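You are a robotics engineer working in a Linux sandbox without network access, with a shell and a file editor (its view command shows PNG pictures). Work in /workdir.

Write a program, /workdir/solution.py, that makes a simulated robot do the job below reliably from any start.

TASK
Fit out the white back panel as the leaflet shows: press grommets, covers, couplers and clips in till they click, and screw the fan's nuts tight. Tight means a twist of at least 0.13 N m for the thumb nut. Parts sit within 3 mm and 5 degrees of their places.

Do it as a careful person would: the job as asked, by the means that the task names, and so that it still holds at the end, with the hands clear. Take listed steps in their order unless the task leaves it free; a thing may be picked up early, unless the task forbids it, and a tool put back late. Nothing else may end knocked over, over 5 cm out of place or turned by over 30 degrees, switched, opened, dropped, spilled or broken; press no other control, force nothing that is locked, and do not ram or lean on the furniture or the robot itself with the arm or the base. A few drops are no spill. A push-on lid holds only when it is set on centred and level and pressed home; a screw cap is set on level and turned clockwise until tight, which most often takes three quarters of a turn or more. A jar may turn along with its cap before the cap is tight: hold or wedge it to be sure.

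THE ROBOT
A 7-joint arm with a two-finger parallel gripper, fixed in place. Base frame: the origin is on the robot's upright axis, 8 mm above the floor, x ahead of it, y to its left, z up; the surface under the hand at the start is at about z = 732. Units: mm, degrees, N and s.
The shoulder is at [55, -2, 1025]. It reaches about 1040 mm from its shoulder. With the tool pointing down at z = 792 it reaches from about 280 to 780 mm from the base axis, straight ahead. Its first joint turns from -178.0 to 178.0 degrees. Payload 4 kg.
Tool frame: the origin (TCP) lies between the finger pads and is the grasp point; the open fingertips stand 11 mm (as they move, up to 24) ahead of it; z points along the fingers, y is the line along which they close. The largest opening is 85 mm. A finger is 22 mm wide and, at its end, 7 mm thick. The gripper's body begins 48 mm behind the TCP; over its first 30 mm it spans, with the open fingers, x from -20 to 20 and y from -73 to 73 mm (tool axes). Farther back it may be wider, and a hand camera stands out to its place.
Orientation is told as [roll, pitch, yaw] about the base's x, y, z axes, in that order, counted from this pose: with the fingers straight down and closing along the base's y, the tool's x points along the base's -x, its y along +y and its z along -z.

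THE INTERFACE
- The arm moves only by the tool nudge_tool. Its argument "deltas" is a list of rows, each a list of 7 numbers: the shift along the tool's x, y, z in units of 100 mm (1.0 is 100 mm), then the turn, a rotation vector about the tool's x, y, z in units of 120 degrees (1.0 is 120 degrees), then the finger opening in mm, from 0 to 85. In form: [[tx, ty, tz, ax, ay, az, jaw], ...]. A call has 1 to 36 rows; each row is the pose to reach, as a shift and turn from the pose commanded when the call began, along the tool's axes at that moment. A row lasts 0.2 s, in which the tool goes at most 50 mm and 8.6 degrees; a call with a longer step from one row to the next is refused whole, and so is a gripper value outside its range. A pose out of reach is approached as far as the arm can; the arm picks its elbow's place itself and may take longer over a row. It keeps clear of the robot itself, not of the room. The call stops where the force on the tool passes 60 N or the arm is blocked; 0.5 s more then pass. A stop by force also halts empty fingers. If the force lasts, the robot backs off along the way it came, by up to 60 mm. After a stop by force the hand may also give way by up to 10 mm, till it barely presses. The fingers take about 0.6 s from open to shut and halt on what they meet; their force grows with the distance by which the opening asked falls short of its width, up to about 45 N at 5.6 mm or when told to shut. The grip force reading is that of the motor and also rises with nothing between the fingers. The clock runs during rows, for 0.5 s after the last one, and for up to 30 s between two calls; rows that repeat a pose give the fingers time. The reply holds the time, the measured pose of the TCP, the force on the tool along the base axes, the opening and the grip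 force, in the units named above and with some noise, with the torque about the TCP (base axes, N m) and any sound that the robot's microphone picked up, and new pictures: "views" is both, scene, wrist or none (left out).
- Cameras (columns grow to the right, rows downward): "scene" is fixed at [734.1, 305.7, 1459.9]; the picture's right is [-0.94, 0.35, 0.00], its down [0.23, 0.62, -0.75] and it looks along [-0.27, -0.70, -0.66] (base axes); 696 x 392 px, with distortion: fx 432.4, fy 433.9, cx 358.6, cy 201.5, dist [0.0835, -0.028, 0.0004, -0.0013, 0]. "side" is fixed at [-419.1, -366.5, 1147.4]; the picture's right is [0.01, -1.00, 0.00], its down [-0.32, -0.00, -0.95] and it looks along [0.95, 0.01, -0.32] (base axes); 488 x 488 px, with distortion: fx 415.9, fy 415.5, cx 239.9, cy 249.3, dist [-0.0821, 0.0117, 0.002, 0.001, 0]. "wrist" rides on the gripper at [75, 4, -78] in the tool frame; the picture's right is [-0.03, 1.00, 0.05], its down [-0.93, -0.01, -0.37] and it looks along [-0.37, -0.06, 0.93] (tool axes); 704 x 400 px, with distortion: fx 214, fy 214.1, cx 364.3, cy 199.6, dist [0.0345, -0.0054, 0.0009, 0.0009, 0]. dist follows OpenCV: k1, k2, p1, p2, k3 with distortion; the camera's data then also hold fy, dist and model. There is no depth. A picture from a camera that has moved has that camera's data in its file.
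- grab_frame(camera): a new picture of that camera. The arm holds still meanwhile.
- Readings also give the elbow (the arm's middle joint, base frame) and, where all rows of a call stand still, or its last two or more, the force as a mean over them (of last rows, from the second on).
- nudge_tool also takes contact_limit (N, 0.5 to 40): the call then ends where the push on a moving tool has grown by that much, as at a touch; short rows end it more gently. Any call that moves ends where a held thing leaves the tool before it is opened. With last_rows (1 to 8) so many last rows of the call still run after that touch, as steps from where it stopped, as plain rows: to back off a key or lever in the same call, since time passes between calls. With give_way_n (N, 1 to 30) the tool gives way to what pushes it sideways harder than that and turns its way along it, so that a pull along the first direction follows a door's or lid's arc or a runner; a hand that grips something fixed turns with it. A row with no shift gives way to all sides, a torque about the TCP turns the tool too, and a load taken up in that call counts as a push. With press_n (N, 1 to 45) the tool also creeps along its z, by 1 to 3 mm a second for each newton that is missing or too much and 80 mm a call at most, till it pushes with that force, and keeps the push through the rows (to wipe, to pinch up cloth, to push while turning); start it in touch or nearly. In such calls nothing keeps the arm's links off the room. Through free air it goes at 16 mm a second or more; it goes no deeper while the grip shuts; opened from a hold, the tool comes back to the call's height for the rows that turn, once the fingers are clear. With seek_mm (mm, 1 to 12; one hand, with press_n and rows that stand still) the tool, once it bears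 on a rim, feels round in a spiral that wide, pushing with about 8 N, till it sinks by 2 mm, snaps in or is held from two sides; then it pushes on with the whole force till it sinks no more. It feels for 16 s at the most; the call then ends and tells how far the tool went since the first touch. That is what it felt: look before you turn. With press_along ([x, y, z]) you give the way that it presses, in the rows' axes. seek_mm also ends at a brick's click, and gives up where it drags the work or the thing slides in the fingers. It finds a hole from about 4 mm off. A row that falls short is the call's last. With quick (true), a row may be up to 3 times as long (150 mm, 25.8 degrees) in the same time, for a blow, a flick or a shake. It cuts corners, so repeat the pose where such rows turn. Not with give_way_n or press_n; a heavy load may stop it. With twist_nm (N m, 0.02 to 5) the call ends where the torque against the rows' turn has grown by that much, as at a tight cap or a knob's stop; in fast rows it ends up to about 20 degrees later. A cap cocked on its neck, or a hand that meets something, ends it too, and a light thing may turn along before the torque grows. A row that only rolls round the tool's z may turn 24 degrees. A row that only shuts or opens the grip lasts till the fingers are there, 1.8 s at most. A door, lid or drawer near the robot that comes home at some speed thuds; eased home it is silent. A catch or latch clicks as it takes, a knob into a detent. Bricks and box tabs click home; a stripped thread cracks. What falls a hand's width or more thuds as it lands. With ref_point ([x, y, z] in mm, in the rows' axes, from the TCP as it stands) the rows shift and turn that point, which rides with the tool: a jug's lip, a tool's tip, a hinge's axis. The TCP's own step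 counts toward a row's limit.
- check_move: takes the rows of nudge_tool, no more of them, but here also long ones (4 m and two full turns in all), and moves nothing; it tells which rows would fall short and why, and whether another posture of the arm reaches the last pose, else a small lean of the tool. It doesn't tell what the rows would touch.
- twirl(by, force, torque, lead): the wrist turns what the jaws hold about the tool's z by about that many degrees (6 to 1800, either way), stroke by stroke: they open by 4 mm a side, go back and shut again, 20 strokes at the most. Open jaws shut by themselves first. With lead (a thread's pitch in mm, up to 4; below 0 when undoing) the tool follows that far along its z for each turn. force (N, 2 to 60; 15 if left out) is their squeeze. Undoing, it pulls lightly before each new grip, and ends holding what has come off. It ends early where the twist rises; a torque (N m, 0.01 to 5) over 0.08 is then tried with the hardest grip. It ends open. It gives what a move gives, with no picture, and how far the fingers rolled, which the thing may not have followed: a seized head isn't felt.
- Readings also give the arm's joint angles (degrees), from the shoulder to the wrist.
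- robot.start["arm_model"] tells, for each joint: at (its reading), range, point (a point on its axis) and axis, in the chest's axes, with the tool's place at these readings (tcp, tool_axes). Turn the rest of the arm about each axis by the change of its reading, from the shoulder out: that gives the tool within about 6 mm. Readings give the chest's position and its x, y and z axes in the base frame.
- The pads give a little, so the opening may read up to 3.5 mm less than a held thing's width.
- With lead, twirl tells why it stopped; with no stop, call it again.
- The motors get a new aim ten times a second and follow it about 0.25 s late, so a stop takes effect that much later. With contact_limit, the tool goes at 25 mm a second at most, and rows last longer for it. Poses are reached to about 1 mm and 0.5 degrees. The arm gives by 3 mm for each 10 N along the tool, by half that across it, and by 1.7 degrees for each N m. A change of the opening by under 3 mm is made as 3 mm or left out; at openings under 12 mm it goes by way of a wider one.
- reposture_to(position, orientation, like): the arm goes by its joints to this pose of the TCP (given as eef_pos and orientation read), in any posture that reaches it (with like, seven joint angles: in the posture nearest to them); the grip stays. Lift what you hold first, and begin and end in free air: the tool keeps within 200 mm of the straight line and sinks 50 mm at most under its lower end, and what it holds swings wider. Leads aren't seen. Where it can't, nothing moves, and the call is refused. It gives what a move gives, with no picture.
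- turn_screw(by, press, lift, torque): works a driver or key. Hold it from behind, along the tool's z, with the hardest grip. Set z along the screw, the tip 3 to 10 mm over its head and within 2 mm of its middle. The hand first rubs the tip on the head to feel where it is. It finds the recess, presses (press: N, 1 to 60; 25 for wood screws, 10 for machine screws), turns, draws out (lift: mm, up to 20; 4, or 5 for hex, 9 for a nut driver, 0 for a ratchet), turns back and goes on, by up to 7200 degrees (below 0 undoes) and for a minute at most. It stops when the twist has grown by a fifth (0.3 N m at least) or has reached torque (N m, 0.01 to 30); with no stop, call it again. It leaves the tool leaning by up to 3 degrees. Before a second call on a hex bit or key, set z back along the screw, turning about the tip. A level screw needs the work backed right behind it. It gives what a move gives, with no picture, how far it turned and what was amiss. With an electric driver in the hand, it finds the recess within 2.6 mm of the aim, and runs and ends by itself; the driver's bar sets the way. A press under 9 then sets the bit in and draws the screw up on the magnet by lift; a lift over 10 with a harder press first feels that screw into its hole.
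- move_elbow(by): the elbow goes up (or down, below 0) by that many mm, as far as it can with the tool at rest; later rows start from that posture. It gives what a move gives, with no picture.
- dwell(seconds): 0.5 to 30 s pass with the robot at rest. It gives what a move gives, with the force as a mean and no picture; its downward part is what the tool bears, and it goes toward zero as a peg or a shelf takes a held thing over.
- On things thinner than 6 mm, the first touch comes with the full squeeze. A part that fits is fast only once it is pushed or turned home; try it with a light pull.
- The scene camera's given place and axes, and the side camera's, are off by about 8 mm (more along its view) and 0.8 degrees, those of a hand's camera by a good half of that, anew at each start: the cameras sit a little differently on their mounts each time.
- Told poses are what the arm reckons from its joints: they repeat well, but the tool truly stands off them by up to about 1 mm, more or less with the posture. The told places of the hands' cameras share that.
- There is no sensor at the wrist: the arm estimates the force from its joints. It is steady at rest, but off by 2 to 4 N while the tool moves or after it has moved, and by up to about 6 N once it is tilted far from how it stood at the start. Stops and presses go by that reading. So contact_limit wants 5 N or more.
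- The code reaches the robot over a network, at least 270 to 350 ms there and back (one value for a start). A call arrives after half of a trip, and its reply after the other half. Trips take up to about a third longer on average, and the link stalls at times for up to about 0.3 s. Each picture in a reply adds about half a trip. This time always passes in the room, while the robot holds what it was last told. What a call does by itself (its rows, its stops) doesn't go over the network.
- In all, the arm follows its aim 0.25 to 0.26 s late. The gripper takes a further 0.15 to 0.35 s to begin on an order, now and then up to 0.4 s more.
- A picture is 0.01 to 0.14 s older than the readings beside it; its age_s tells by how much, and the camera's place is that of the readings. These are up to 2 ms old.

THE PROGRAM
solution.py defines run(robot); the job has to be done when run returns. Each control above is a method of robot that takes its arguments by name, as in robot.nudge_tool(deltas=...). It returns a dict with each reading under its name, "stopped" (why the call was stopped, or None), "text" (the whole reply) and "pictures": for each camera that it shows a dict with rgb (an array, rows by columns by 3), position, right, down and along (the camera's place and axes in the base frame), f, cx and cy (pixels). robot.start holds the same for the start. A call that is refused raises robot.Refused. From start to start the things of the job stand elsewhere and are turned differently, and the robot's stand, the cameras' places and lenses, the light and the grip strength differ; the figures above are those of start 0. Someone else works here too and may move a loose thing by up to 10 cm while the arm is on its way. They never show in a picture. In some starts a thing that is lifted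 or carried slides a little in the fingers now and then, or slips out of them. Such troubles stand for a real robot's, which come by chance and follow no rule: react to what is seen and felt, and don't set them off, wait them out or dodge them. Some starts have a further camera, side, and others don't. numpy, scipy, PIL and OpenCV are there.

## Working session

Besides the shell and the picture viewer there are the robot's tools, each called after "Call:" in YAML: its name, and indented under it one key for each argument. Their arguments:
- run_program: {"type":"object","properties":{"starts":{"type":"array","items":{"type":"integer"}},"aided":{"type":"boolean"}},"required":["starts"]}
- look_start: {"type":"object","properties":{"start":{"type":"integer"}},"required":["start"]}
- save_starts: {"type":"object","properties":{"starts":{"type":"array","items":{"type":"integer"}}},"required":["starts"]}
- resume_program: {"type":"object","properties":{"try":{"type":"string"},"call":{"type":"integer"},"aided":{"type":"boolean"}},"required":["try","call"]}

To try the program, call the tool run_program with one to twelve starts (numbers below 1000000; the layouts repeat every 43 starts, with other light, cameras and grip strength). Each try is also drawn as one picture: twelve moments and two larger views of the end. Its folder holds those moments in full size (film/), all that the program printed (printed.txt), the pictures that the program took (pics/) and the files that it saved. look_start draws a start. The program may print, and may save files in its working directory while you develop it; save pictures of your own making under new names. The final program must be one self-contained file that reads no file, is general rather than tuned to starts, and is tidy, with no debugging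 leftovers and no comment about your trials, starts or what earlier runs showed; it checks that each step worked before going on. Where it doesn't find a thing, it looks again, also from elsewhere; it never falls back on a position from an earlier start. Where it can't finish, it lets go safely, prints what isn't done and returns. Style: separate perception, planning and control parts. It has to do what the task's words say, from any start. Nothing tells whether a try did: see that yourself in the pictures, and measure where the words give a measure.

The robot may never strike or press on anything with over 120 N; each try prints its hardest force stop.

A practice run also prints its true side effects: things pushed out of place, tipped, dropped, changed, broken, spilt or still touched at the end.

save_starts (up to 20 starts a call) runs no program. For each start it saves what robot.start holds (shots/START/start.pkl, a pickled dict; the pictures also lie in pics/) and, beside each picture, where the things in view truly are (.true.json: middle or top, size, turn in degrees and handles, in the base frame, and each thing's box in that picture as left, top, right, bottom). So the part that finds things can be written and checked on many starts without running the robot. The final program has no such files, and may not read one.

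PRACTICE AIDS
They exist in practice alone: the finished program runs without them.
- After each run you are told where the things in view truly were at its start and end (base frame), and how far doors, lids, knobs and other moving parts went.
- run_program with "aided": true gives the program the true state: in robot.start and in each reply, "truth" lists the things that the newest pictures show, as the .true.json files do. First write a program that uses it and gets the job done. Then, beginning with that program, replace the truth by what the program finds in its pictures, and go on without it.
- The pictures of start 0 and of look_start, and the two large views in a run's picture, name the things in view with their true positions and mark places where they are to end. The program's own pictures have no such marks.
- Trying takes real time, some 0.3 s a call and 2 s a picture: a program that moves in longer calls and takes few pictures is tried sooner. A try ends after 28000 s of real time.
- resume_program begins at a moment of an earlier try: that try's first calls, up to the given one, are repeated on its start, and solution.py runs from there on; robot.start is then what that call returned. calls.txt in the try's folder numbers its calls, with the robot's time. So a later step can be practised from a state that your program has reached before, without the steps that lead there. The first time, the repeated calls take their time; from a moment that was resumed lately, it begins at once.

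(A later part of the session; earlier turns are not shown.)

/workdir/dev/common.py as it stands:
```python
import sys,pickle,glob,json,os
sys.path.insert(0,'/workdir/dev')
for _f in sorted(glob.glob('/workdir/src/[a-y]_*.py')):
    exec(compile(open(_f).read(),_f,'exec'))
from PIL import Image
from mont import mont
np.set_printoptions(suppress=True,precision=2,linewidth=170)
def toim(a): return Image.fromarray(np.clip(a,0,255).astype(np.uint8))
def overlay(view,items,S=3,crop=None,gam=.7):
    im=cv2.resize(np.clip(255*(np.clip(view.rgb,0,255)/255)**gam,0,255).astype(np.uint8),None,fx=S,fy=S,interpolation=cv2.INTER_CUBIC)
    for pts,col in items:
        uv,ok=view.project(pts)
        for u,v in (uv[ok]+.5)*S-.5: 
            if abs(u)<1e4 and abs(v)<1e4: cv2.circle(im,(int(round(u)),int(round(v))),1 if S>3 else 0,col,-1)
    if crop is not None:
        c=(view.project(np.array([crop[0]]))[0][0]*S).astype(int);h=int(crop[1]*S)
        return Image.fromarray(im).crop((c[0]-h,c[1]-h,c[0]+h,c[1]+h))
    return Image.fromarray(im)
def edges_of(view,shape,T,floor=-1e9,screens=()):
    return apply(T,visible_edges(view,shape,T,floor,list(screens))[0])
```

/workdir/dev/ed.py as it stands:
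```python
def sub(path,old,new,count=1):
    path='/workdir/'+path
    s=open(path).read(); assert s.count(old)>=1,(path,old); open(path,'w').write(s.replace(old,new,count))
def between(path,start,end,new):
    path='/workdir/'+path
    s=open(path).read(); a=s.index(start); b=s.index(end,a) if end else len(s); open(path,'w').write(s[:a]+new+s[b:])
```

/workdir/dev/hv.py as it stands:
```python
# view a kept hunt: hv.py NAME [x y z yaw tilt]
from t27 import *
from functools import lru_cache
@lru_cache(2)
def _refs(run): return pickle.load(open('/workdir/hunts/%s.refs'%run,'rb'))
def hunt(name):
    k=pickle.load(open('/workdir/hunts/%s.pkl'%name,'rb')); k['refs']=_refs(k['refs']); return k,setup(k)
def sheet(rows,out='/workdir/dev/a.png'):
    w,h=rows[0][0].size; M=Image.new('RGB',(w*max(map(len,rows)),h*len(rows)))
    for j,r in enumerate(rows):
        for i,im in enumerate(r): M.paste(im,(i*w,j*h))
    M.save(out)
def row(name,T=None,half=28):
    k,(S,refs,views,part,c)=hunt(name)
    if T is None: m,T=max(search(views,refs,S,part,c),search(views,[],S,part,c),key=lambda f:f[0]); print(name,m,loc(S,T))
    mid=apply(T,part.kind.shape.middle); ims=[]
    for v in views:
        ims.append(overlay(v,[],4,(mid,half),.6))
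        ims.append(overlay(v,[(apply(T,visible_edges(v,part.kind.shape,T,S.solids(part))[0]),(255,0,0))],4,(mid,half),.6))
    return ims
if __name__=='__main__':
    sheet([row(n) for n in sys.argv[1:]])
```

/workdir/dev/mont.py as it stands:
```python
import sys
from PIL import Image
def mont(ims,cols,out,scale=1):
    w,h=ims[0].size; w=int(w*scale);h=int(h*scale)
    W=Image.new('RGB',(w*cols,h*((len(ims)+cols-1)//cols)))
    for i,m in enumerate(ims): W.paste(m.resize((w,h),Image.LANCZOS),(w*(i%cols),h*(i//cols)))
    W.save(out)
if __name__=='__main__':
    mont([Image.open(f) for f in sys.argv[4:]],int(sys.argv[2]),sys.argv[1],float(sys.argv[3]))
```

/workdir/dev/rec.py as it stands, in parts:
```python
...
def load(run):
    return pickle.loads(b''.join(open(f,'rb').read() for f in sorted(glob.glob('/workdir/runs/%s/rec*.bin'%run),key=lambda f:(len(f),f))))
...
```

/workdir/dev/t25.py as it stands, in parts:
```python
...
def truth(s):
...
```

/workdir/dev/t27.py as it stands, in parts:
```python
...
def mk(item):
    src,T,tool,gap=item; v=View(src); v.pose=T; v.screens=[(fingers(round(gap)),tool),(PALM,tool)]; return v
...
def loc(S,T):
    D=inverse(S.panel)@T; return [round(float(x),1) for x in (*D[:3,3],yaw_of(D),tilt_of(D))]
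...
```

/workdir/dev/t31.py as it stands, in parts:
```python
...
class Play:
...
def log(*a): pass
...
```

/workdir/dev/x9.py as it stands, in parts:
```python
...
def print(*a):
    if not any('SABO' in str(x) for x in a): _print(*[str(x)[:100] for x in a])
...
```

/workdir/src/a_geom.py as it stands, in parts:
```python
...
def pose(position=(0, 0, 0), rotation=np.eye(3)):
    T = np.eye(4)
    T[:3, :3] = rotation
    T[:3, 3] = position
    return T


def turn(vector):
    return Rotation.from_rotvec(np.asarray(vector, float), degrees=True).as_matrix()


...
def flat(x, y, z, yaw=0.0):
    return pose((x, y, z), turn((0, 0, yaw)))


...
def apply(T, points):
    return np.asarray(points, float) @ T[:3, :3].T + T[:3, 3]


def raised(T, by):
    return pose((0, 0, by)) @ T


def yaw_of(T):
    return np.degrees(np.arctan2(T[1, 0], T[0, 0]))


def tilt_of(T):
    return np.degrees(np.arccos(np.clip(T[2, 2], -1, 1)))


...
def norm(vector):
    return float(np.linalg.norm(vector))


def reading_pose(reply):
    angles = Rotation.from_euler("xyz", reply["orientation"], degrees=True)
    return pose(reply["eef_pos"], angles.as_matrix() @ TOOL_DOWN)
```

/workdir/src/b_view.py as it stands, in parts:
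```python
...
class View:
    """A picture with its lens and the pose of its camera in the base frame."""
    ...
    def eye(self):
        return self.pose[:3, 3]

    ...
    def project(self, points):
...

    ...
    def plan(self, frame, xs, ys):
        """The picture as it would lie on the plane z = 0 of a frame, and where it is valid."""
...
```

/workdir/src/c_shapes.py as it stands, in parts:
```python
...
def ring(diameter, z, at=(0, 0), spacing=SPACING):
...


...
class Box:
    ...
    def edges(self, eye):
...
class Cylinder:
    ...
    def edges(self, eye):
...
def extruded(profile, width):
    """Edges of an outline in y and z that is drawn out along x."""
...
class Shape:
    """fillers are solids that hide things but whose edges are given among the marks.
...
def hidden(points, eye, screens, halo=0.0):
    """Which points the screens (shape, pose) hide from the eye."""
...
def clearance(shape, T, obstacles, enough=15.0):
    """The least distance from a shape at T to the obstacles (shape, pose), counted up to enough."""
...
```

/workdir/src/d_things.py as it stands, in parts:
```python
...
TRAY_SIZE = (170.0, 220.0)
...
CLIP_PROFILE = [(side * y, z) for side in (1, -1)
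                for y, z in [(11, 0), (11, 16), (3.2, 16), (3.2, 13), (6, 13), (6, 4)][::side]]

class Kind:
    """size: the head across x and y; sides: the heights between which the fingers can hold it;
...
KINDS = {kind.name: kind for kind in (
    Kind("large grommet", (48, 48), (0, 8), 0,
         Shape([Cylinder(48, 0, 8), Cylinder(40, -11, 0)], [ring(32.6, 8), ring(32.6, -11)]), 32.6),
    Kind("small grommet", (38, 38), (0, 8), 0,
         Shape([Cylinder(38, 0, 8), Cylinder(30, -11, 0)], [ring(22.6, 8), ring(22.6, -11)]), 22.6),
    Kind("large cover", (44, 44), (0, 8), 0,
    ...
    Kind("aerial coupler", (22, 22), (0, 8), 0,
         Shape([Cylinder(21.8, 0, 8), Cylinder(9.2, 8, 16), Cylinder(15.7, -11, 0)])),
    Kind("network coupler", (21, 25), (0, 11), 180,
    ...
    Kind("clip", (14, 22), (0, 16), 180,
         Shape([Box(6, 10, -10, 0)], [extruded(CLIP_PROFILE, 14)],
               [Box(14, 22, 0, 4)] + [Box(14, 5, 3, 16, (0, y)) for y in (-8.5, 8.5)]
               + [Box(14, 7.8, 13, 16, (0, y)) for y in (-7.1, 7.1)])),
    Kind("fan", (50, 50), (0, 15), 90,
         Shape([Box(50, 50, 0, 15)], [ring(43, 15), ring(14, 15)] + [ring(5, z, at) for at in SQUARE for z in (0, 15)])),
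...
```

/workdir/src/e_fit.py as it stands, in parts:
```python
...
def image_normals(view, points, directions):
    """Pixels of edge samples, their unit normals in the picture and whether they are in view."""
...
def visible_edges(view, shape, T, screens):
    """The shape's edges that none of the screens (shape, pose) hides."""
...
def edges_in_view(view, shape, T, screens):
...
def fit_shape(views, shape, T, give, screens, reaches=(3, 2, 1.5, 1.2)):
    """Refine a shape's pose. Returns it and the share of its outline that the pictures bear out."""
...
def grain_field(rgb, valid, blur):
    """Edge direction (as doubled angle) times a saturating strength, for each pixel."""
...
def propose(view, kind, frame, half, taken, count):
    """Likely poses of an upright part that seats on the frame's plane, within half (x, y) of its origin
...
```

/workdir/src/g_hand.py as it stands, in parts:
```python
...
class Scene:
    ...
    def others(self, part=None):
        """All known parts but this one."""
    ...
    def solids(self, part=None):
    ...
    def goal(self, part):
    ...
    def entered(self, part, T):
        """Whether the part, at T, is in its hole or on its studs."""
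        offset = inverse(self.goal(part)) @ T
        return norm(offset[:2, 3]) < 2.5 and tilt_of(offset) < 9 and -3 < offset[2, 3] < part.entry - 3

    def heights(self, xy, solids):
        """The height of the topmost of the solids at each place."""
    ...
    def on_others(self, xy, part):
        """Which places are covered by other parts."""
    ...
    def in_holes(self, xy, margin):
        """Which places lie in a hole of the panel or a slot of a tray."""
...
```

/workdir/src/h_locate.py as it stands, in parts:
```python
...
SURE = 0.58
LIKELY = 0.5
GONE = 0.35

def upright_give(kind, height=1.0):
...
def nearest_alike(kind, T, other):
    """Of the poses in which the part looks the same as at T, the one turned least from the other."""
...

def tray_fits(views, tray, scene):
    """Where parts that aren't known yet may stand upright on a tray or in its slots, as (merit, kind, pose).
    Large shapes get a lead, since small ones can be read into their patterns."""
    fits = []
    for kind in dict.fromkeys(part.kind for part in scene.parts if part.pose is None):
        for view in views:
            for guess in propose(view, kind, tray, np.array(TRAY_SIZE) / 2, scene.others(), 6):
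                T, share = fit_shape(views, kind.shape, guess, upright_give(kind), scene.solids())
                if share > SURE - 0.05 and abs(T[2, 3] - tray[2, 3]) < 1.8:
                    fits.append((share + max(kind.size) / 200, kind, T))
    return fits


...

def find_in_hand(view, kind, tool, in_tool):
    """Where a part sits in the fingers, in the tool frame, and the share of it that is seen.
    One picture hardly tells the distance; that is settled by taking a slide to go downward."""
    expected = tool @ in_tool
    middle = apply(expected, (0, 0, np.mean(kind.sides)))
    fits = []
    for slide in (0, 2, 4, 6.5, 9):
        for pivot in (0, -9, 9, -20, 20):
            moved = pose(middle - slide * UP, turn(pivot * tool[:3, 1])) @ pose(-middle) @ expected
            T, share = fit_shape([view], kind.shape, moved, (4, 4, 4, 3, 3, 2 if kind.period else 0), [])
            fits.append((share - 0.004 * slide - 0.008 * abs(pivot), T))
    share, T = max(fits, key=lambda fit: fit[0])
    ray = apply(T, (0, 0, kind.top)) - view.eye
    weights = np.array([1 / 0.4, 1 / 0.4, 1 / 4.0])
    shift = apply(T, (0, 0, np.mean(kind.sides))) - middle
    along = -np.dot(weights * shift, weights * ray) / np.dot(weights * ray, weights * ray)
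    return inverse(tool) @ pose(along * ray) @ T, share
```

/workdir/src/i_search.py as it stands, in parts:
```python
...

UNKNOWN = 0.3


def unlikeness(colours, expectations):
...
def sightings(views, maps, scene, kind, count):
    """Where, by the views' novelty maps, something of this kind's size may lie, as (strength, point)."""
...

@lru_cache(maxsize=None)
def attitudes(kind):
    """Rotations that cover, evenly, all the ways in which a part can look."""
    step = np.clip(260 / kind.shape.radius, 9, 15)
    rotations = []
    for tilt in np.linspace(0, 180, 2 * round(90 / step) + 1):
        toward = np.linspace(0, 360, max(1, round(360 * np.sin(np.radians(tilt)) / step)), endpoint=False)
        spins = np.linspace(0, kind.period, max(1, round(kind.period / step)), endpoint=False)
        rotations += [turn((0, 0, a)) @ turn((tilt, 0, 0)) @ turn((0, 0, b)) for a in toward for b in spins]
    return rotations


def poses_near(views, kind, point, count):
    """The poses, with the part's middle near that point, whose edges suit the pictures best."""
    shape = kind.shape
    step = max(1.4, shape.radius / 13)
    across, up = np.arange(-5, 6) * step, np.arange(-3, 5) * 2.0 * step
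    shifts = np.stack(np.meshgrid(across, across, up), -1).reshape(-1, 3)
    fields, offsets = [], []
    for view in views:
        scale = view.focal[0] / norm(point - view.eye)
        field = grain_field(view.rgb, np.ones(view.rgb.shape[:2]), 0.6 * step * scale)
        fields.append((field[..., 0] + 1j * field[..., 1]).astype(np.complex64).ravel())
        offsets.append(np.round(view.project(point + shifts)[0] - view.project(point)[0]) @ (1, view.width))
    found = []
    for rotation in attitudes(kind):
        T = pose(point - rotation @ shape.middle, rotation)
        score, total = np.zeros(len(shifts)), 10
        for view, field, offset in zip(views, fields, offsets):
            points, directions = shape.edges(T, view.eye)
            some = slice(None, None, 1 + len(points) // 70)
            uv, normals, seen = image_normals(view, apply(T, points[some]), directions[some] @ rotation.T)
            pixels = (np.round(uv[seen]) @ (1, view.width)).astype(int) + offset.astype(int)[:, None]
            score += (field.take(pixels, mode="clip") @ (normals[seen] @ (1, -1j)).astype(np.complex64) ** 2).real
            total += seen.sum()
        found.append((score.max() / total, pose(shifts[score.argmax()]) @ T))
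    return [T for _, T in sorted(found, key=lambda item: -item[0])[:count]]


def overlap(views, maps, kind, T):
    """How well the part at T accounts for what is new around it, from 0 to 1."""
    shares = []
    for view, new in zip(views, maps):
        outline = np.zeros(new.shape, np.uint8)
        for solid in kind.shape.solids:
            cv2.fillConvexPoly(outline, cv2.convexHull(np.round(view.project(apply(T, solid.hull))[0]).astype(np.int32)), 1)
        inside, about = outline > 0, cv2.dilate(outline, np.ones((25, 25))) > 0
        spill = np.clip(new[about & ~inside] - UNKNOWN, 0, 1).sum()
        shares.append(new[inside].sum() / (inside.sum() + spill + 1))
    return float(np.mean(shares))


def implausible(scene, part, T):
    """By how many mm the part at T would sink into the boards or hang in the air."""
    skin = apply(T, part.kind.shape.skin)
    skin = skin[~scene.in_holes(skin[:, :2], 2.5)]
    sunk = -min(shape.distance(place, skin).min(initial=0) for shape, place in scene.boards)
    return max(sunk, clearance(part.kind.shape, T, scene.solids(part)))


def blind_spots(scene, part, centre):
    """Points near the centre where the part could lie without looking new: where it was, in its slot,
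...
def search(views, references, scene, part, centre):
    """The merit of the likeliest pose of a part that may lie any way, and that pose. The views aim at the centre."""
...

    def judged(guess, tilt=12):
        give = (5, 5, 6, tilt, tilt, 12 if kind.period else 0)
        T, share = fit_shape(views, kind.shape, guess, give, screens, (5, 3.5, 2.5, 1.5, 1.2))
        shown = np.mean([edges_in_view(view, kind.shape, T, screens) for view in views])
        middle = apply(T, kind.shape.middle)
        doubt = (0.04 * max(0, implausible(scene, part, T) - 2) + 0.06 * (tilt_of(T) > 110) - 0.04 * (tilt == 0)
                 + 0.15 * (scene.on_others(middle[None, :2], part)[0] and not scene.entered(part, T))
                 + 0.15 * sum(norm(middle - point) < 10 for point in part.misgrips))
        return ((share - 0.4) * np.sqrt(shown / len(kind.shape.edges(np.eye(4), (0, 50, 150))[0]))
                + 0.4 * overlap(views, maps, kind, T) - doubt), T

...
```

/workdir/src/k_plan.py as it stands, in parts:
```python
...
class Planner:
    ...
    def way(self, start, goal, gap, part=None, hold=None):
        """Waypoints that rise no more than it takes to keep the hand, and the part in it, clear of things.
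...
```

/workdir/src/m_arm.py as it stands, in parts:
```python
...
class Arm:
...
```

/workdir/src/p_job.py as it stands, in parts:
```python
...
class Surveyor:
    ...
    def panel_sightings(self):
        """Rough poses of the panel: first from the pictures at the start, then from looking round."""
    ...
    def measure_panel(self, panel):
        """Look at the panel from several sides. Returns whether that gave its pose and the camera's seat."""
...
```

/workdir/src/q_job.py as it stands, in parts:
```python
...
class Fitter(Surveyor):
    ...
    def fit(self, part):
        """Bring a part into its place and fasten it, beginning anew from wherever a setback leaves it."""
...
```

```bash
cd /workdir/dev && printf 'def log(*a): pass\ndef keep(*a,**k): pass\ndef local(*a): return [0]*5\n' >> common.py; export OMP_NUM_THREADS=1 OPENBLAS_NUM_THREADS=1; R=$(cd ../runs; ls -d 015* 013*); python3 t31.py $(echo $R | cut -d' ' -f1-9) > o1.txt 2>&1 & python3 t31.py $(echo $R | cut -d' ' -f10-18) > o2.txt 2>&1; wait; cat o1.txt o2.txt | tail -30
```

```text
013_start10 [] lgro 0.67/0.13 sgro 0.95/0.11 lcov 0.92/0.13 scov 0.84/0.11 acou 0.67/0.12 ncou 0.94/0.22 vcou 0.85/0.29 ccli 0.73/0.26 ffan 0.94/0.12 ggua 1.00/0.14 nnut 0.96/0.20 []
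013_start12 [] lgro 0.70/0.13 sgro 0.88/0.12 lcov 0.86/0.11 scov 0.77/0.12 acou 0.61/0.18 ncou 0.93/0.27 vcou 0.82/0.27 ccli 0.72/0.12 ffan 0.92/0.18 ggua 0.90/0.14 nnut 0.91/0.19 []
013_start13 [] lgro 0.89/0.18 sgro 0.95/0.18 lcov 0.94/0.20 scov 0.83/0.24 acou 0.61/0.24 ncou 0.95/0.35 vcou 0.81/0.32 ccli 0.69/0.17 ffan 0.93/0.20 ggua 0.98/0.22 nnut 0.97/0.27 []
013_start201 [] lgro 0.77/0.14 sgro 0.91/0.21 lcov 0.85/0.14 scov 0.89/0.21 acou 0.64/0.27 ncou 0.97/0.29 vcou 0.95/0.31 ccli 0.80/0.22 ffan 0.82/0.15 ggua 0.96/0.15 nnut 0.88/0.30 []
013_start202 [] lgro 0.88/0.18 sgro 0.88/0.21 lcov 0.92/0.18 scov 0.87/0.21 acou 0.65/0.24 ncou 0.93/0.27 vcou 0.94/0.33 ccli 0.76/0.24 ffan 0.84/0.20 ggua 0.98/0.21 nnut 0.96/0.27 []
013_start203 [] lgro 0.88/0.20 sgro 0.95/0.23 lcov 0.86/0.18 scov 0.89/0.20 acou 0.77/0.25 ncou 0.95/0.30 vcou 0.93/0.30 ccli 0.83/0.26 ffan 0.90/0.20 ggua 0.84/0.20 nnut 0.98/0.29 []
013_start204 [] lgro 0.98/0.21 sgro 0.89/0.20 lcov 0.91/0.20 scov 0.81/0.17 acou 0.71/0.28 ncou 0.99/0.32 vcou 0.96/0.30 ccli 0.81/0.24 ffan 0.92/0.16 ggua 0.99/0.18 nnut 0.96/0.26 []
013_start205 [] lgro 0.91/0.16 sgro 0.87/0.16 lcov 0.94/0.17 scov 0.82/0.15 acou 0.67/0.24 ncou 0.93/0.28 vcou 0.92/0.27 ccli 0.79/0.10 ffan 0.92/0.15 ggua 0.96/0.21 nnut 0.95/0.18 []
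013_start206 [] lgro 0.86/0.14 sgro 0.85/0.17 lcov 0.96/0.19 scov 0.83/0.19 acou 0.75/0.24 ncou 0.95/0.22 vcou 0.87/0.30 ccli 0.73/0.13 ffan 0.88/0.14 ggua 0.94/0.14 nnut 0.96/0.26 []
013_start207 [] lgro 0.85/0.13 sgro 0.90/0.14 lcov 0.84/0.12 scov 0.83/0.16 acou 0.73/0.24 ncou 0.98/0.26 vcou 0.89/0.28 ccli 0.80/0.15 ffan 0.85/0.13 ggua 0.96/0.15 nnut 0.95/0.23 []
013_start30 [] lgro 0.63/0.08 sgro 0.91/0.11 lcov 0.93/0.09 scov 0.80/0.11 acou 0.66/0.20 ncou 0.99/0.19 vcou 0.92/0.26 ccli 0.76/0.18 ffan 0.87/0.11 ggua 0.99/0.12 nnut 0.86/0.21 []
013_start9 [] lgro 0.95/0.31 sgro 0.90/0.31 lcov 0.91/0.28 scov 0.86/0.30 acou 0.80/0.28 ncou 0.98/0.39 vcou 0.94/0.38 ccli 0.81/0.32 ffan 0.90/0.30 ggua 0.96/0.30 nnut 0.91/0.49 [('nut', [-355.2, -111.0])]
015_start301 ['aerial coupler', 'clip 3'] lgro 0.55/0.17 sgro 0.82/0.22 lcov 0.68/0.19 scov 0.72/0.23 acou 0.00/0.52 ncou 0.91/0.31 vcou 0.82/0.26 ccli 0.63/0.52 ffan 0.56/0.20 ggua 0.89/0.16 nnut 0.88/0.48 [('aerial coupler', [-340.0, -94.7]), ('clip', [285.2, -95.9]), ('nut', [-338.8, -95.0])]
015_start302 ['aerial coupler'] lgro 0.64/0.18 sgro 0.85/0.30 lcov 0.84/0.20 scov 0.75/0.23 acou 0.00/0.52 ncou 0.86/0.30 vcou 0.76/0.25 ccli 0.67/0.36 ffan 0.73/0.22 ggua 0.98/0.23 nnut 0.87/0.53 [('aerial coupler', [-339.7, -96.1]), ('nut', [-340.3, -94.1])]
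015_start303 [] lgro 0.93/0.16 sgro 0.92/0.20 lcov 0.87/0.16 scov 0.87/0.20 acou 0.60/0.30 ncou 0.82/0.29 vcou 0.83/0.34 ccli 0.66/0.20 ffan 0.84/0.18 ggua 0.96/0.18 nnut 0.86/0.29 []
015_start304 [] lgro 0.68/0.20 sgro 0.86/0.24 lcov 0.88/0.22 scov 0.76/0.24 acou 0.71/0.30 ncou 0.95/0.25 vcou 0.87/0.35 ccli 0.74/0.31 ffan 0.91/0.23 ggua 0.96/0.21 nnut 0.96/0.26 []
015_start305 [] lgro 0.94/0.14 sgro 0.92/0.18 lcov 0.91/0.17 scov 0.87/0.22 acou 0.74/0.25 ncou 0.91/0.27 vcou 0.91/0.28 ccli 0.84/0.27 ffan 0.95/0.23 ggua 0.91/0.18 nnut 0.95/0.33 []
015_start306 [] lgro 0.75/0.09 sgro 0.89/0.09 lcov 0.85/0.09 scov 0.85/0.09 acou 0.60/0.16 ncou 0.94/0.22 vcou 0.89/0.25 ccli 0.73/0.12 ffan 0.77/0.17 ggua 0.96/0.12 nnut 0.89/0.24 []
```

```bash
cd /workdir/dev && cat > t32.py <<'E'
# collect confirm views -> hunts/confirms.pkl
from t31 import *
import re
out=[]
for run in sys.argv[1:]:
    st,calls,_=load(run); F=Fitter(Arm(Play(st,calls)))
    any(F.measure_panel(p) for p in F.panel_sightings())
    for l in open('/workdir/runs/%s/log.txt'%run):
        m=re.match(r'\[(\d+)\] confirm (aerial coupler|clip 1|nut 1) \[(.*)\] (.*)',l)
        if m and float(m[4])>.5:
            n=int(m[1]); g=[i for i in range(n) if calls[i][0]=='grab_frame'][-2:]; x=eval(m[3])
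            vs=[(calls[i][2]['pictures']['wrist'],View(calls[i][2]['pictures']['wrist']).told@F.arm.seat,reading_pose(calls[i-1][2]),85) for i in g]
            out.append((run,m[2],F.scene.panel,F.scene.panel@flat(*x[:4]),vs))
for name in ('aerial coupler','clip 1','nut 1'): pickle.dump([o for o in out if o[1]==name],open('/workdir/hunts/confirms_%s'%name[:3],'wb'))
E
export OMP_NUM_THREADS=1 OPENBLAS_NUM_THREADS=1; python3 t32.py 015_start30{1,2,3,4,5,6} 013_start{9,12,13,201}
cat > t33.py <<'E'
from hv import *
def aer(d=21.8,h=8,dn=9.2,top=16,dp=15.7,lp=11,b=0,dt=0): return Shape([Cylinder(d,0,h),Cylinder(dn,h,top),Cylinder(dp,-lp,0)],[ring(b,top)] if b else [])
def nut(d=17.7,h=4,dn=10,top=13,b=4.1): return Shape([Cylinder(d,h,top),Cylinder(dn,0,h)],[ring(b,top),ring(b,0)])
def clip(w=14,o=11,top=16,lip=3.2,lz=13,i=6,f=4):
    P=[(s*y,z) for s in (1,-1) for y,z in [(o,0),(o,top),(lip,top),(lip,lz),(i,lz),(i,f)][::s]]
    return Shape([Box(6,10,-10,0)],[extruded(P,w)],[Box(w,2*o,0,f)]+[Box(w,o-i,f-1,top,(0,y)) for y in (-(o+i)/2,(o+i)/2)]+[Box(w,o-lip,lz,top,(0,y)) for y in (-(o+lip)/2,(o+lip)/2)])
def tune(tag,make,p,per=0):
    data=[[[mk(v) for v in vs],T,Scene(P).boards,P] for run,n,P,T,vs in pickle.load(open('/workdir/hunts/confirms_'+tag,'rb'))]
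    for d in data: d[1][2,3]=d[3][2,3]-12
    def score(p,upd=False):
        sh=make(**p); t=[]
        for d in data:
            T,s=fit_shape(d[0],sh,d[1],(3,3,0,0,0,per),d[2],(1.5,1.2)); t.append(s)
            if upd: d[1]=T
        return np.array(t)
    print(tag,score(p,True))
    for it in range(2):
        for key in p:
            sc={float(v):score({**p,key:v}).mean() for v in np.round(p[key]+np.arange(-1.2,1.3,.4),1)}
            p[key]=max(sc,key=sc.get); score(p,True)
            if it: print(key,{k:round(float(v),2) for k,v in sc.items()})
    print(p,score(p)); sh=make(**p)
    return [overlay(v,[(apply(d[1],visible_edges(v,sh,d[1],d[2])[0]),(255,0,0))][:o],4,(apply(d[1],(0,0,8)),28),.6) for d in (data[2],data[6],data[9]) for v in d[0][:1] for o in (0,1)]
sheet([tune('aer',aer,dict(d=21.8,h=8.2,dn=9.6,top=16,b=7)),tune('nut',nut,dict(d=17.7,h=4,top=13,b=4.1)),tune('cli',clip,dict(w=14,o=11,top=16,lip=3.2,lz=13,i=6,f=4),5)])
E
python3 t33.py
```

```text
aer [0.59 0.48 0.6  0.64 0.71 0.65 0.69 0.65 0.54 0.64]
d {20.6: 0.56, 21.0: 0.63, 21.4: 0.69, 21.8: 0.71, 22.2: 0.67, 22.6: 0.58, 23.0: 0.49}
h {6.6: 0.62, 7.0: 0.66, 7.4: 0.69, 7.8: 0.71, 8.2: 0.72, 8.6: 0.7, 9.0: 0.66}
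dn {9.6: 0.65, 10.0: 0.69, 10.4: 0.72, 10.8: 0.72, 11.2: 0.69, 11.6: 0.64, 12.0: 0.59}
top {14.8: 0.65, 15.2: 0.67, 15.6: 0.69, 16.0: 0.72, 16.4: 0.73, 16.8: 0.72, 17.2: 0.69}
b {7.0: 0.68, 7.4: 0.71, 7.8: 0.73, 8.2: 0.73, 8.6: 0.71, 9.0: 0.67, 9.4: 0.64}
{'d': 21.8, 'h': 8.2, 'dn': 10.4, 'top': 16.4, 'b': 7.8} [0.73 0.59 0.77 0.8  0.76 0.72 0.78 0.7  0.68 0.8 ]
nut [0.85 0.77 0.78 0.94 0.75 0.76 0.91 0.86 0.94 0.9 ]
d {16.5: 0.45, 16.9: 0.63, 17.3: 0.8, 17.7: 0.87, 18.1: 0.8, 18.5: 0.64, 18.9: 0.4}
h {3.2: 0.81, 3.6: 0.84, 4.0: 0.86, 4.4: 0.87, 4.8: 0.87, 5.2: 0.85, 5.6: 0.83}
top {12.2: 0.63, 12.6: 0.76, 13.0: 0.86, 13.4: 0.87, 13.8: 0.8, 14.2: 0.67, 14.6: 0.57}
b {2.9: 0.74, 3.3: 0.8, 3.7: 0.84, 4.1: 0.87, 4.5: 0.86, 4.9: 0.81, 5.3: 0.75}
{'d': 17.7, 'h': 4.4, 'top': 13.4, 'b': 4.1} [0.82 0.86 0.81 0.93 0.85 0.81 0.93 0.87 0.94 0.89]
cli [0.63 0.54 0.67 0.59 0.72 0.7  0.61 0.68 0.64 0.68]
w {12.4: 0.57, 12.8: 0.64, 13.2: 0.72, 13.6: 0.73, 14.0: 0.67, 14.4: 0.59, 14.8: 0.58}
o {9.4: 0.53, 9.8: 0.57, 10.2: 0.63, 10.6: 0.73, 11.0: 0.74, 11.4: 0.59, 11.8: 0.52}
top {15.2: 0.63, 15.6: 0.68, 16.0: 0.73, 16.4: 0.73, 16.8: 0.69, 17.2: 0.64, 17.6: 0.58}
lip {2.0: 0.64, 2.4: 0.66, 2.8: 0.71, 3.2: 0.73, 3.6: 0.7, 4.0: 0.67, 4.4: 0.66}
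lz {11.0: 0.72, 11.4: 0.72, 11.8: 0.73, 12.2: 0.74, 12.6: 0.73, 13.0: 0.73, 13.4: 0.72}
i {4.4: 0.69, 4.8: 0.71, 5.2: 0.73, 5.6: 0.73, 6.0: 0.72, 6.4: 0.71, 6.8: 0.71}
f {3.2: 0.71, 3.6: 0.73, 4.0: 0.73, 4.4: 0.74, 4.8: 0.73, 5.2: 0.72, 5.6: 0.71}
{'w': 13.6, 'o': 11.0, 'top': 16.4, 'lip': 3.2, 'lz': 12.2, 'i': 5.6, 'f': 4.4} [0.66 0.64 0.78 0.68 0.86 0.75 0.8  0.71 0.68 0.79]
```

View /workdir/dev/a.png

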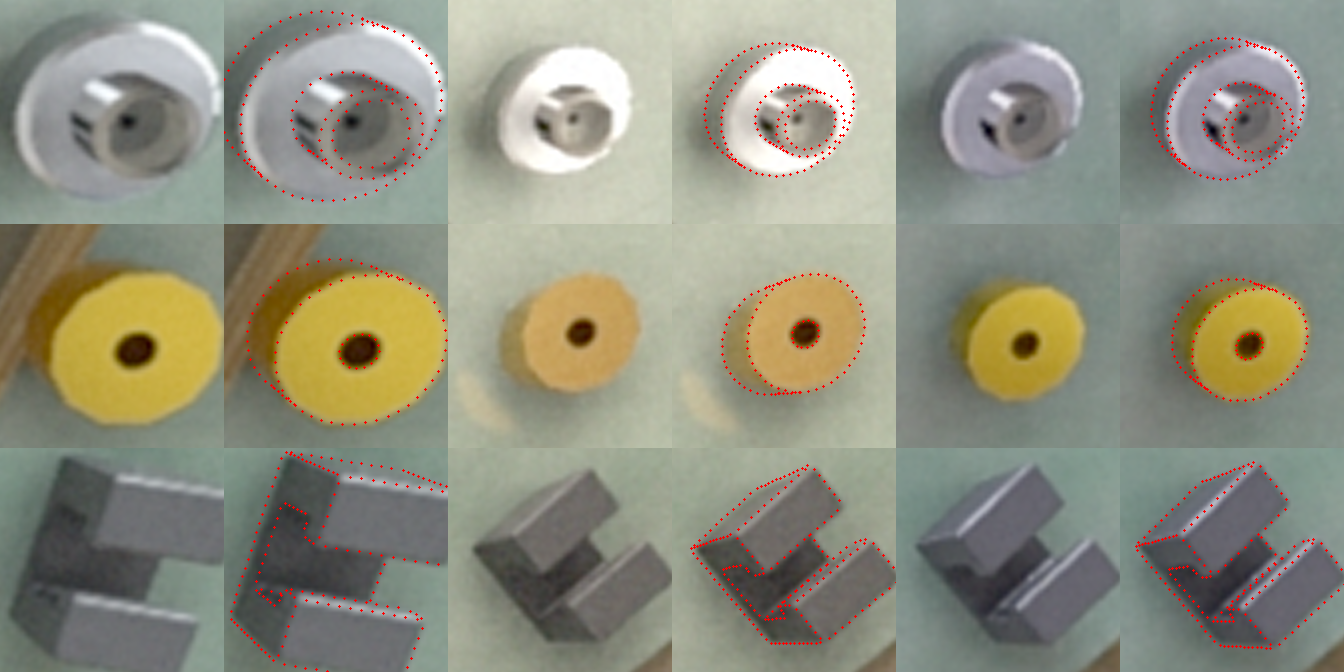

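```bash
cd /workdir/dev && export OMP_NUM_THREADS=1 OPENBLAS_NUM_THREADS=1; cat > t34.py <<'E'
# all kept hunts whose target is near the aim: merit, error to truth.  t34.py OUT PARITY
from hv import *
TN={'clip':'cable clip','nut':'thumb nut','fan':'cooling fan','guard':'fan guard','large cover':'large grommet cover','small cover':'small grommet cover'}
names=[l.strip() for l in open('/workdir/hunts/list.txt')]
for n in names[int(sys.argv[1])::2]:
    k,(S,refs,views,part,c)=hunt(n); t=time.time()
    m,T=search(views,refs,S,part,c)
    if m<.2: m,T=max((m,T),search(views,[],S,part,c),key=lambda f:f[0])
    err=''
    tr=[x for r in k['truth'] if r for x in r if x['name']==TN.get(part.kind.name,part.kind.name)]
    if tr and T is not None:
        h=apply(T,part.kind.shape.hull); err='err %.1f'%min(norm(np.array(x['centre'])-apply(T,part.kind.shape.middle)) for x in tr)
    print(n[1:3]+n[9:],part.name[:7],'%.2f'%m,T is not None and [round(x) for x in loc(S,T)],err,'%.0fs'%(time.time()-t),flush=True)
E
python3 - <<'E'
import re,glob,os
L=[]
for f in sorted(glob.glob('/workdir/hunts/*_[0-9][0-9][0-9][0-9].pkl')):
    n=os.path.basename(f)[:-4]; run,call=n[:-5],int(n[-4:])
    l=[l for l in open('/workdir/runs/%s/log.txt'%run) if l.startswith('[%d]   hunt'%call)][0]
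    m=re.search(r'\[([-\d., ]+)\] \d ([-\d.]+) ?(\[.*\])?',l[8:])
    if m[3]:
        a,b=eval(m[1]),eval(m[3])
        if float(m[2])>.3 and ((a[0]-b[0])**2+(a[1]-b[1])**2)**.5<70 and not(run=='015_start302' and call>1000) or (run=='015_start302' and call in(189,195,201,239,245)): L.append(n)
open('/workdir/hunts/list.txt','w').write('\n'.join(L)+'\n'); print(len(L))
from ed import *
sub('src/d_things.py','Shape([Cylinder(21.8, 0, 8), Cylinder(9.2, 8, 16), Cylinder(15.7, -11, 0)])','Shape([Cylinder(21.8, 0, 8), Cylinder(10.3, 8, 16), Cylinder(15.7, -11, 0)], [ring(8, 16)])')
sub('src/d_things.py','[(11, 0), (11, 16), (3.2, 16), (3.2, 13), (6, 13), (6, 4)]','[(10.8, 0), (10.8, 16), (3.2, 16), (3.2, 12.2), (5.6, 12.2), (5.6, 4.2)]')
between('src/d_things.py','[extruded(CLIP_PROFILE, 14)]','    Kind("fan"','''[extruded(CLIP_PROFILE, 13.5)],
               [Box(13.5, 21.6, 0, 4.2)] + [Box(13.5, 5.2, 3, 16, (0, y)) for y in (-8.2, 8.2)]
               + [Box(13.5, 7.6, 12.2, 16, (0, y)) for y in (-7, 7)])),
''')
E
python3 t34.py 0 > o1.txt 2>&1 & python3 t34.py 1 > o2.txt 2>&1; wait; sort o1.txt o2.txt > base.txt
cat > t35.py <<'E'
from t31 import *
ims=[]
for f in sorted(glob.glob('/workdir/hunts/*.survey')):
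    F=Fitter(Arm(Play(*pickle.load(open(f,'rb'))))); any(F.measure_panel(p) for p in F.panel_sightings())
    xs,ys=np.arange(-520,560,3.),np.arange(100,-340,-3.); tot=0;w=0
    for v in F.references[:2]+F.references[-1:]:
        rgb,ok=v.plan(F.scene.panel@flat(0,0,-28),xs,ys); x,y=np.meshgrid(xs,ys)
        ok&=~hidden(apply(F.scene.panel,np.c_[x.ravel(),y.ravel(),np.full(x.size,-28)]),v.eye,v.screens,2).reshape(x.shape)
        tot=tot+rgb*ok[...,None]; w=w+ok
    im=tot/np.maximum(w,1)[...,None]; im[np.abs(ys+265)<1.6,::3]=(255,0,0); im[np.abs(ys+185)<1.6,::6]=(0,0,255); im[::3,np.abs(np.abs(xs)-330)<1.6]=(0,0,255)
    ims.append(toim(im))
from hv import sheet
sheet([ims[i:i+4] for i in range(0,len(ims),4)])
E
python3 t35.py; wc -l base.txt
```

```text
69
69 base.txt
```

View /workdir/dev/a.png

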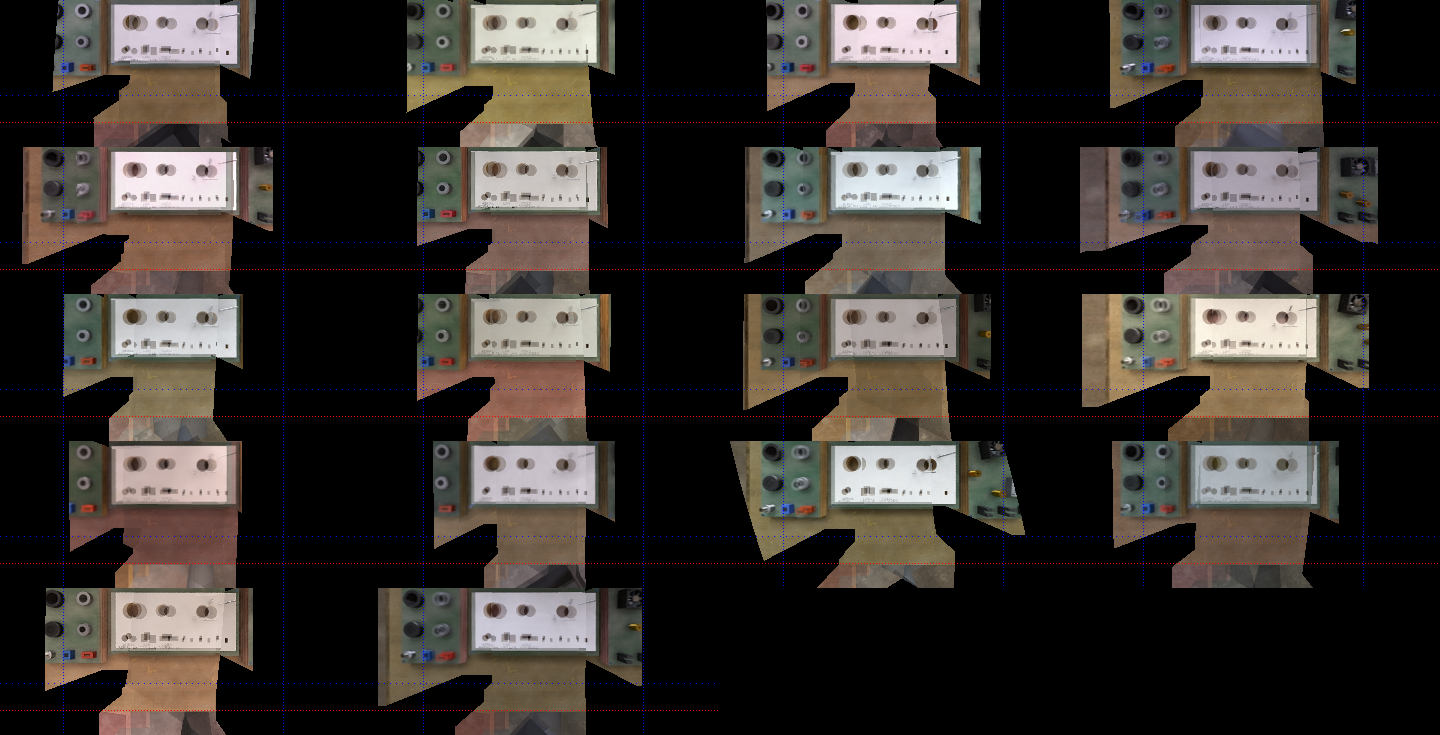

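```bash
cd /workdir/dev && export OMP_NUM_THREADS=1 OPENBLAS_NUM_THREADS=1; python3 - <<'E'
from ed import *
between('src/i_search.py','def poses_near(','def overlap(','''@lru_cache(maxsize=None)
def rests(kind):
    """Rotations with which a part can lie on a flat board."""
    rotations = []
    for spin in (0, 90, 180, 270) if kind.period else (0,):
        profile = (kind.shape.hull @ turn((0, 0, spin)).T)[:, 1:].round(3).astype(np.float32)
        outline = cv2.convexHull(profile)[:, 0]
        rotations += [turn((-np.degrees(np.arctan2(z, y)), 0, 0)) @ turn((0, 0, spin))
                      for y, z in np.roll(outline, -1, axis=0) - outline if z <= 0 and np.hypot(y, z) > 5]
    return rotations


def at_rest(kind, T):
    """Whether the part, at T, lies as it would on a flat board."""
    if kind.period:
        return any(rotation[2] @ T[2, :3] > np.cos(np.radians(5)) for rotation in rests(kind))
    return any(abs(tilt_of(rotation) - tilt_of(T)) < 5 for rotation in rests(kind))


def best_shifted(views, shape, poses, shifts, blur, count):
    """Each pose is given the shift with which its edges suit the pictures best. Returns the best of them."""
    point, fields, offsets = apply(poses[0], shape.middle), [], []
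    for view in views:
        field = grain_field(view.rgb, np.ones(view.rgb.shape[:2]), blur * view.focal[0] / norm(point - view.eye))
        fields.append((field[..., 0] + 1j * field[..., 1]).astype(np.complex64).ravel())
        offsets.append(np.round(view.project(point + shifts)[0] - view.project(point)[0]) @ (1, view.width))
    found = []
    for T in poses:
        score, total = np.zeros(len(shifts)), 10
        for view, field, offset in zip(views, fields, offsets):
            points, directions = shape.edges(T, view.eye)
            some = slice(None, None, 1 + len(points) // 70)
            uv, normals, seen = image_normals(view, apply(T, points[some]), directions[some] @ T[:3, :3].T)
            pixels = (np.round(uv[seen]) @ (1, view.width)).astype(int) + offset.astype(int)[:, None]
            score += (field.take(pixels, mode="clip") @ (normals[seen] @ (1, -1j)).astype(np.complex64) ** 2).real
            total += seen.sum()
        found.append((score.max() / total, pose(shifts[score.argmax()]) @ T))
    return [T for _, T in sorted(found, key=lambda item: -item[0])[:count]]


def poses_near(views, kind, point, floor):
    """Likely poses with the part's middle near that point: lying on a floor of that height, or any way."""
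    shape = kind.shape
    step = max(1.4, shape.radius / 13)

    def shifts(across, up):
        return step * np.stack(np.meshgrid(across, across, up), -1).reshape(-1, 3)

    def centred(rotation):
        return pose(point - rotation @ shape.middle, rotation)

    lying = [centred(turn((0, 0, yaw)) @ rotation) for rotation in rests(kind) for yaw in range(0, 360, 8)
             if yaw < (kind.period or 1) or abs(rotation[2, 2]) < 0.99]
    lying = [raised(T, floor - apply(T, shape.hull)[:, 2].min()) for T in lying]
    lying = lying[:len(lying) * (kind.period or 360) // 360]
    anyhow = [centred(rotation) for rotation in attitudes(kind)]
    return (best_shifted(views, shape, lying, shifts(np.arange(-5, 5.1, 0.5), [0]), 0.4 * step, 16)
            + best_shifted(views, shape, anyhow, shifts(np.arange(-5, 6), np.arange(-6, 9, 2)), 0.6 * step, 24))


''')
between('src/i_search.py','    def judged(guess, tilt=12):',None,'''    def judged(guess, reaches, tilt=12):
        give = (5, 5, 6, tilt, tilt, 12 if kind.period else 0)
        T, share = fit_shape(views, kind.shape, guess, give, screens, reaches)
        shown = np.mean([edges_in_view(view, kind.shape, T, screens) for view in views])
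        middle = apply(T, kind.shape.middle)
        doubt = (0.05 * max(0, implausible(scene, part, T) - 1.5) + 0.03 * (tilt_of(T) > 110)
                 - 0.05 * at_rest(kind, T) - 0.02 * (tilt == 0)
                 + 0.15 * (scene.on_others(middle[None, :2], part)[0] and not scene.entered(part, T))
                 + 0.15 * sum(norm(middle - point) < 10 for point in part.misgrips))
        return ((share - 0.4) * np.sqrt(shown / len(kind.shape.edges(np.eye(4), (0, 50, 150))[0]))
                + 0.4 * overlap(views, maps, kind, T) - doubt), T

    spots = [point for strength, point in sightings(views, maps, scene, kind, 3) if strength > UNKNOWN + 0.1]
    best = (-1.0, None)
    for spot in spots + blind_spots(scene, part, centre):
        guesses = poses_near(views, kind, spot, scene.heights(spot[None, :2], scene.boards)[0])
        fits = sorted((judged(T, reaches) for T in guesses for reaches in (WIDE, NARROW)), key=lambda fit: -fit[0])
        fits += [judged(raised(T @ twin, up), WIDE) for _, T in fits[:2] for twin in (np.eye(4), flip) for up in (0, 5)]
        T = max(fits, key=lambda fit: fit[0])[1]
        if tilt_of(T) < 8:
            fits.append(judged(flat(*T[:3, 3], yaw_of(T)), NARROW, tilt=0))
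        best = max([best, *fits], key=lambda fit: fit[0])
        if best[0] > 0.55:
            break
    return best
''')
sub('src/i_search.py','UNKNOWN = 0.3\n','UNKNOWN = 0.3\nWIDE, NARROW = (5, 3.5, 2.5, 1.5, 1.2), (2, 1.5, 1.2)\n')
from common import *
for k in KINDS.values(): print(k.name,[round(tilt_of(r)) for r in rests(k)])
E
python3 t34.py 0 > o1.txt 2>&1 & python3 t34.py 1 > o2.txt 2>&1; wait; sort o1.txt o2.txt > new.txt; cat > cmp.py <<'E'
import re,sys
def rd(f): return {l.split()[0]:l.strip() for l in open(f)}
A,B=rd(sys.argv[1]),rd(sys.argv[2]); g=lambda l:(float(re.search(r' (-?\d\.\d\d) ',l)[1]),eval(re.search(r'\[.*\]',l)[0]))
same=[]
for k in A:
    (m,a),(n,b)=g(A[k]),g(B[k])
    if max(abs(a[i]-b[i]) for i in(0,1,2))>2 or abs(a[4]-b[4])>7 or n<.5: print(A[k],'->',B[k].split(' ',1)[1][-45:])
    else: same.append(n)
print(len(same),'same',sorted(same),'time',sum(int(l.split()[-1][:-1]) for l in B.values())/len(B))
E
python3 cmp.py base.txt new.txt
```

```text
large grommet [180, 90, 70, 0]
small grommet [180, 90, 69, 0]
large cover [180, 90, 50, 0]
small cover [180, 90, 50, 0]
aerial coupler [180, 126, 90, 75, 0]
network coupler [180, 90, 77, 0, 180, 90, 77, 0, 180, 90, 77, 0, 180, 90, 77, 0]
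video coupler [180, 90, 77, 0, 180, 90, 77, 0, 180, 90, 77, 0, 180, 90, 77, 0]
clip [180, 90, 60, 0, 180, 90, 69, 0, 180, 90, 60, 0, 180, 90, 69, 0]
fan [180, 90, 0, 180, 90, 0, 180, 90, 0, 180, 90, 0]
guard [180, 90, 0, 180, 90, 0, 180, 90, 0, 180, 90, 0]
nut [180, 90, 46, 0]
15301_0220 clip 3 0.32 [285, -95, -12, 1, 0] err 1.6 22s ->  3 0.35 [285, -96, 4, -179, 178] err 11.6 33s
15301_0244 clip 3 0.37 [285, -96, -13, -179, 0] err 1.1 16s ->  3 0.42 [285, -96, 3, -179, 178] err 10.3 23s
15301_0628 clip 3 0.45 [285, -96, -12, 1, 0] err 1.6 34s ->  3 0.41 [285, -96, 4, -180, 179] err 11.1 47s
15301_0634 clip 3 0.43 [285, -96, -12, 1, 0] err 1.4 28s ->  3 0.40 [285, -96, 3, -180, 178] err 10.5 38s
15301_0746 nut 1 0.43 [108, -25, -5, 78, 15] err 5.6 26s -> nut 1 0.74 [108, -18, 8, 30, 90] err 1.4 7s
15302_0189 aerial  0.25 [4, -156, -17, -32, 32] err 5.7 8s -> erial  0.58 [0, -160, -17, 19, 72] err 0.3 7s
15302_0195 aerial  0.21 [1, -158, -13, -80, 110] err 4.9 8s -> rial  0.47 [1, -160, -17, 19, 72] err 0.5 12s
15302_0201 aerial  0.22 [1, -158, -15, -79, 108] err 4.3 8s -> rial  0.51 [0, -160, -18, 18, 73] err 0.2 12s
15302_0239 aerial  0.24 [-3, -158, -17, 3, 14] err 5.8 8s -> rial  0.56 [0, -160, -17, 18, 72] err 0.2 12s
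15302_0245 aerial  0.23 [-4, -159, -13, 104, 110] err 5.3 8s -> erial  0.57 [0, -159, -17, 19, 72] err 0.4 7s
59 same [0.57, 0.61, 0.62, 0.62, 0.63, 0.63, 0.64, 0.64, 0.65, 0.68, 0.68, 0.69, 0.69, 0.7, 0.7, 0.7, 0.71, 0.72, 0.72, 0.72, 0.74, 0.77, 0.77, 0.79, 0.79, 0.79, 0.8, 0.8, 0.8, 0.8, 0.82, 0.82, 0.82, 0.83, 0.84, 0.84, 0.85, 0.85, 0.86, 0.87, 0.87, 0.89, 0.89, 0.89, 0.91, 0.91, 0.92, 0.93, 0.93, 0.94, 0.94, 0.94, 0.95, 0.96, 0.96, 0.97, 0.97, 1.01, 1.01] time 12.666666666666666
```

```bash
cd /workdir/dev && export OMP_NUM_THREADS=1 OPENBLAS_NUM_THREADS=1; python3 - <<'E'
from ed import *
sub('src/i_search.py','    for spin in (0, 90, 180, 270) if kind.period else (0,):','    for spin in range(0, kind.period or 1, 90):')
between('src/i_search.py','def at_rest(','def best_shifted(','')
sub('src/i_search.py','    lying = lying[:len(lying) * (kind.period or 360) // 360]\n','')
sub('src/i_search.py','''        doubt = (0.05 * max(0, implausible(scene, part, T) - 1.5) + 0.03 * (tilt_of(T) > 110)
                 - 0.05 * at_rest(kind, T) - 0.02 * (tilt == 0)
''','''        at_rest = any(abs(tilt_of(rotation) - tilt_of(T)) < 5 for rotation in rests(kind))
        doubt = (0.05 * max(0, implausible(scene, part, T) - 1.5) + 0.03 * (tilt_of(T) > 110)
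                 - 0.05 * at_rest - 0.02 * (tilt == 0)
''')
between('src/i_search.py','def implausible(','    sunk = -min(','''def implausible(scene, part, T):
    """By how many mm the part at T would sink into the boards or hang in the air.
    As long as its slot isn't known, its peg may reach into a tray anywhere."""
    skin = part.kind.shape.skin
    if part.slot is None and tilt_of(T) < 8 and abs(T[2, 3] - scene.trays[0][2, 3]) < 2:
        skin = skin[skin[:, 2] >= 0]
    skin = apply(T, skin)
    skin = skin[~scene.in_holes(skin[:, :2], 2.5)]
''')
# survey
between('src/h_locate.py','def tray_fits(','def find_in_hand(','''def tray_fits(views, tray, scene, least):
    """Where parts that aren't known yet may stand upright on a tray or in its slots, as (merit, kind, pose).
    Large shapes get a lead, since small ones can be read into their patterns."""
    fits = []
    for kind in dict.fromkeys(part.kind for part in scene.parts if part.pose is None):
        for view in views:
            for guess in propose(view, kind, tray, np.array(TRAY_SIZE) / 2, scene.others(), 6):
                T, share = fit_shape(views, kind.shape, guess, upright_give(kind), scene.solids())
                if share > least and abs(T[2, 3] - tray[2, 3]) < 1.8:
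                    fits.append((share + max(kind.size) / 200, kind, T))
    return fits


def find_on_trays(scene, tray_views):
    """Give the best fits that don't overlap to the parts of their kinds. A second round looks between them."""
    for least in (SURE, LIKELY):
        fits = [fit for tray, views in zip(scene.trays, tray_views) for fit in tray_fits(views, tray, scene, least)]
        for _, kind, T in sorted(fits, key=lambda fit: -fit[0]):
            waiting = [part for part in scene.parts if part.kind is kind and part.pose is None]
            if waiting and clearance(kind.shape, T, scene.others()) > 1:
                part = waiting[0]
                part.pose = part.slot = nearest_alike(kind, T, scene.goal(part))


''')
sub('src/h_locate.py','LIKELY = 0.5\n','LIKELY = 0.45\n')
sub('src/g_hand.py','and -3 < offset[2, 3] < part.entry - 3','and -6 < offset[2, 3] < part.entry - 3')
E
grep -h -E "review|confirm" ../runs/01[135]_*/log.txt | awk '{print $NF, $2, $3, $4}' | sort -n | head -12
cp ../hunts/list.txt ../hunts/all.txt; grep 301_0[26] ../hunts/all.txt > ../hunts/list.txt; python3 t34.py 0 > o1.txt 2>&1 & python3 t34.py 1 > o2.txt 2>&1; wait; sort o1.txt o2.txt; cp ../hunts/all.txt ../hunts/list.txt; python3 t31.py 015_start301 & python3 t31.py 015_start302; wait
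```

```text
0.02 review nut 1
0.03 review nut 2
0.14 review nut 1
0.21 review nut 1
0.25 confirm video coupler
0.38 review nut 2
0.38 review nut 2
0.43 review nut 2
0.47 confirm clip 3
0.50 confirm clip 3
0.51 review clip 3
0.51 review nut 2
15301_0220 clip 3 0.58 [285, -95, -12, 1, 2] err 1.8 14s
15301_0244 clip 3 0.64 [285, -96, -13, -180, 3] err 0.9 14s
15301_0628 clip 3 0.36 [285, -95, -12, 1, 2] err 1.5 13s
15301_0634 clip 3 0.36 [285, -96, -12, -179, 0] err 1.4 13s
015_start302 [] lgro 0.64/0.08 sgro 0.85/0.10 lcov 0.84/0.09 scov 0.75/0.13 acou 0.57/0.19 ncou 0.86/0.14 vcou 0.76/0.26 ccli 0.71/0.08 ffan 0.73/0.11 ggua 0.98/0.12 nnut 0.87/0.20 []
015_start301 [] lgro 0.55/0.07 sgro 0.82/0.07 lcov 0.68/0.07 scov 0.72/0.11 acou 0.54/0.14 ncou 0.91/0.20 vcou 0.82/0.21 ccli 0.57/0.04 ffan 0.56/0.10 ggua 0.89/0.10 nnut 0.88/0.18 []
```

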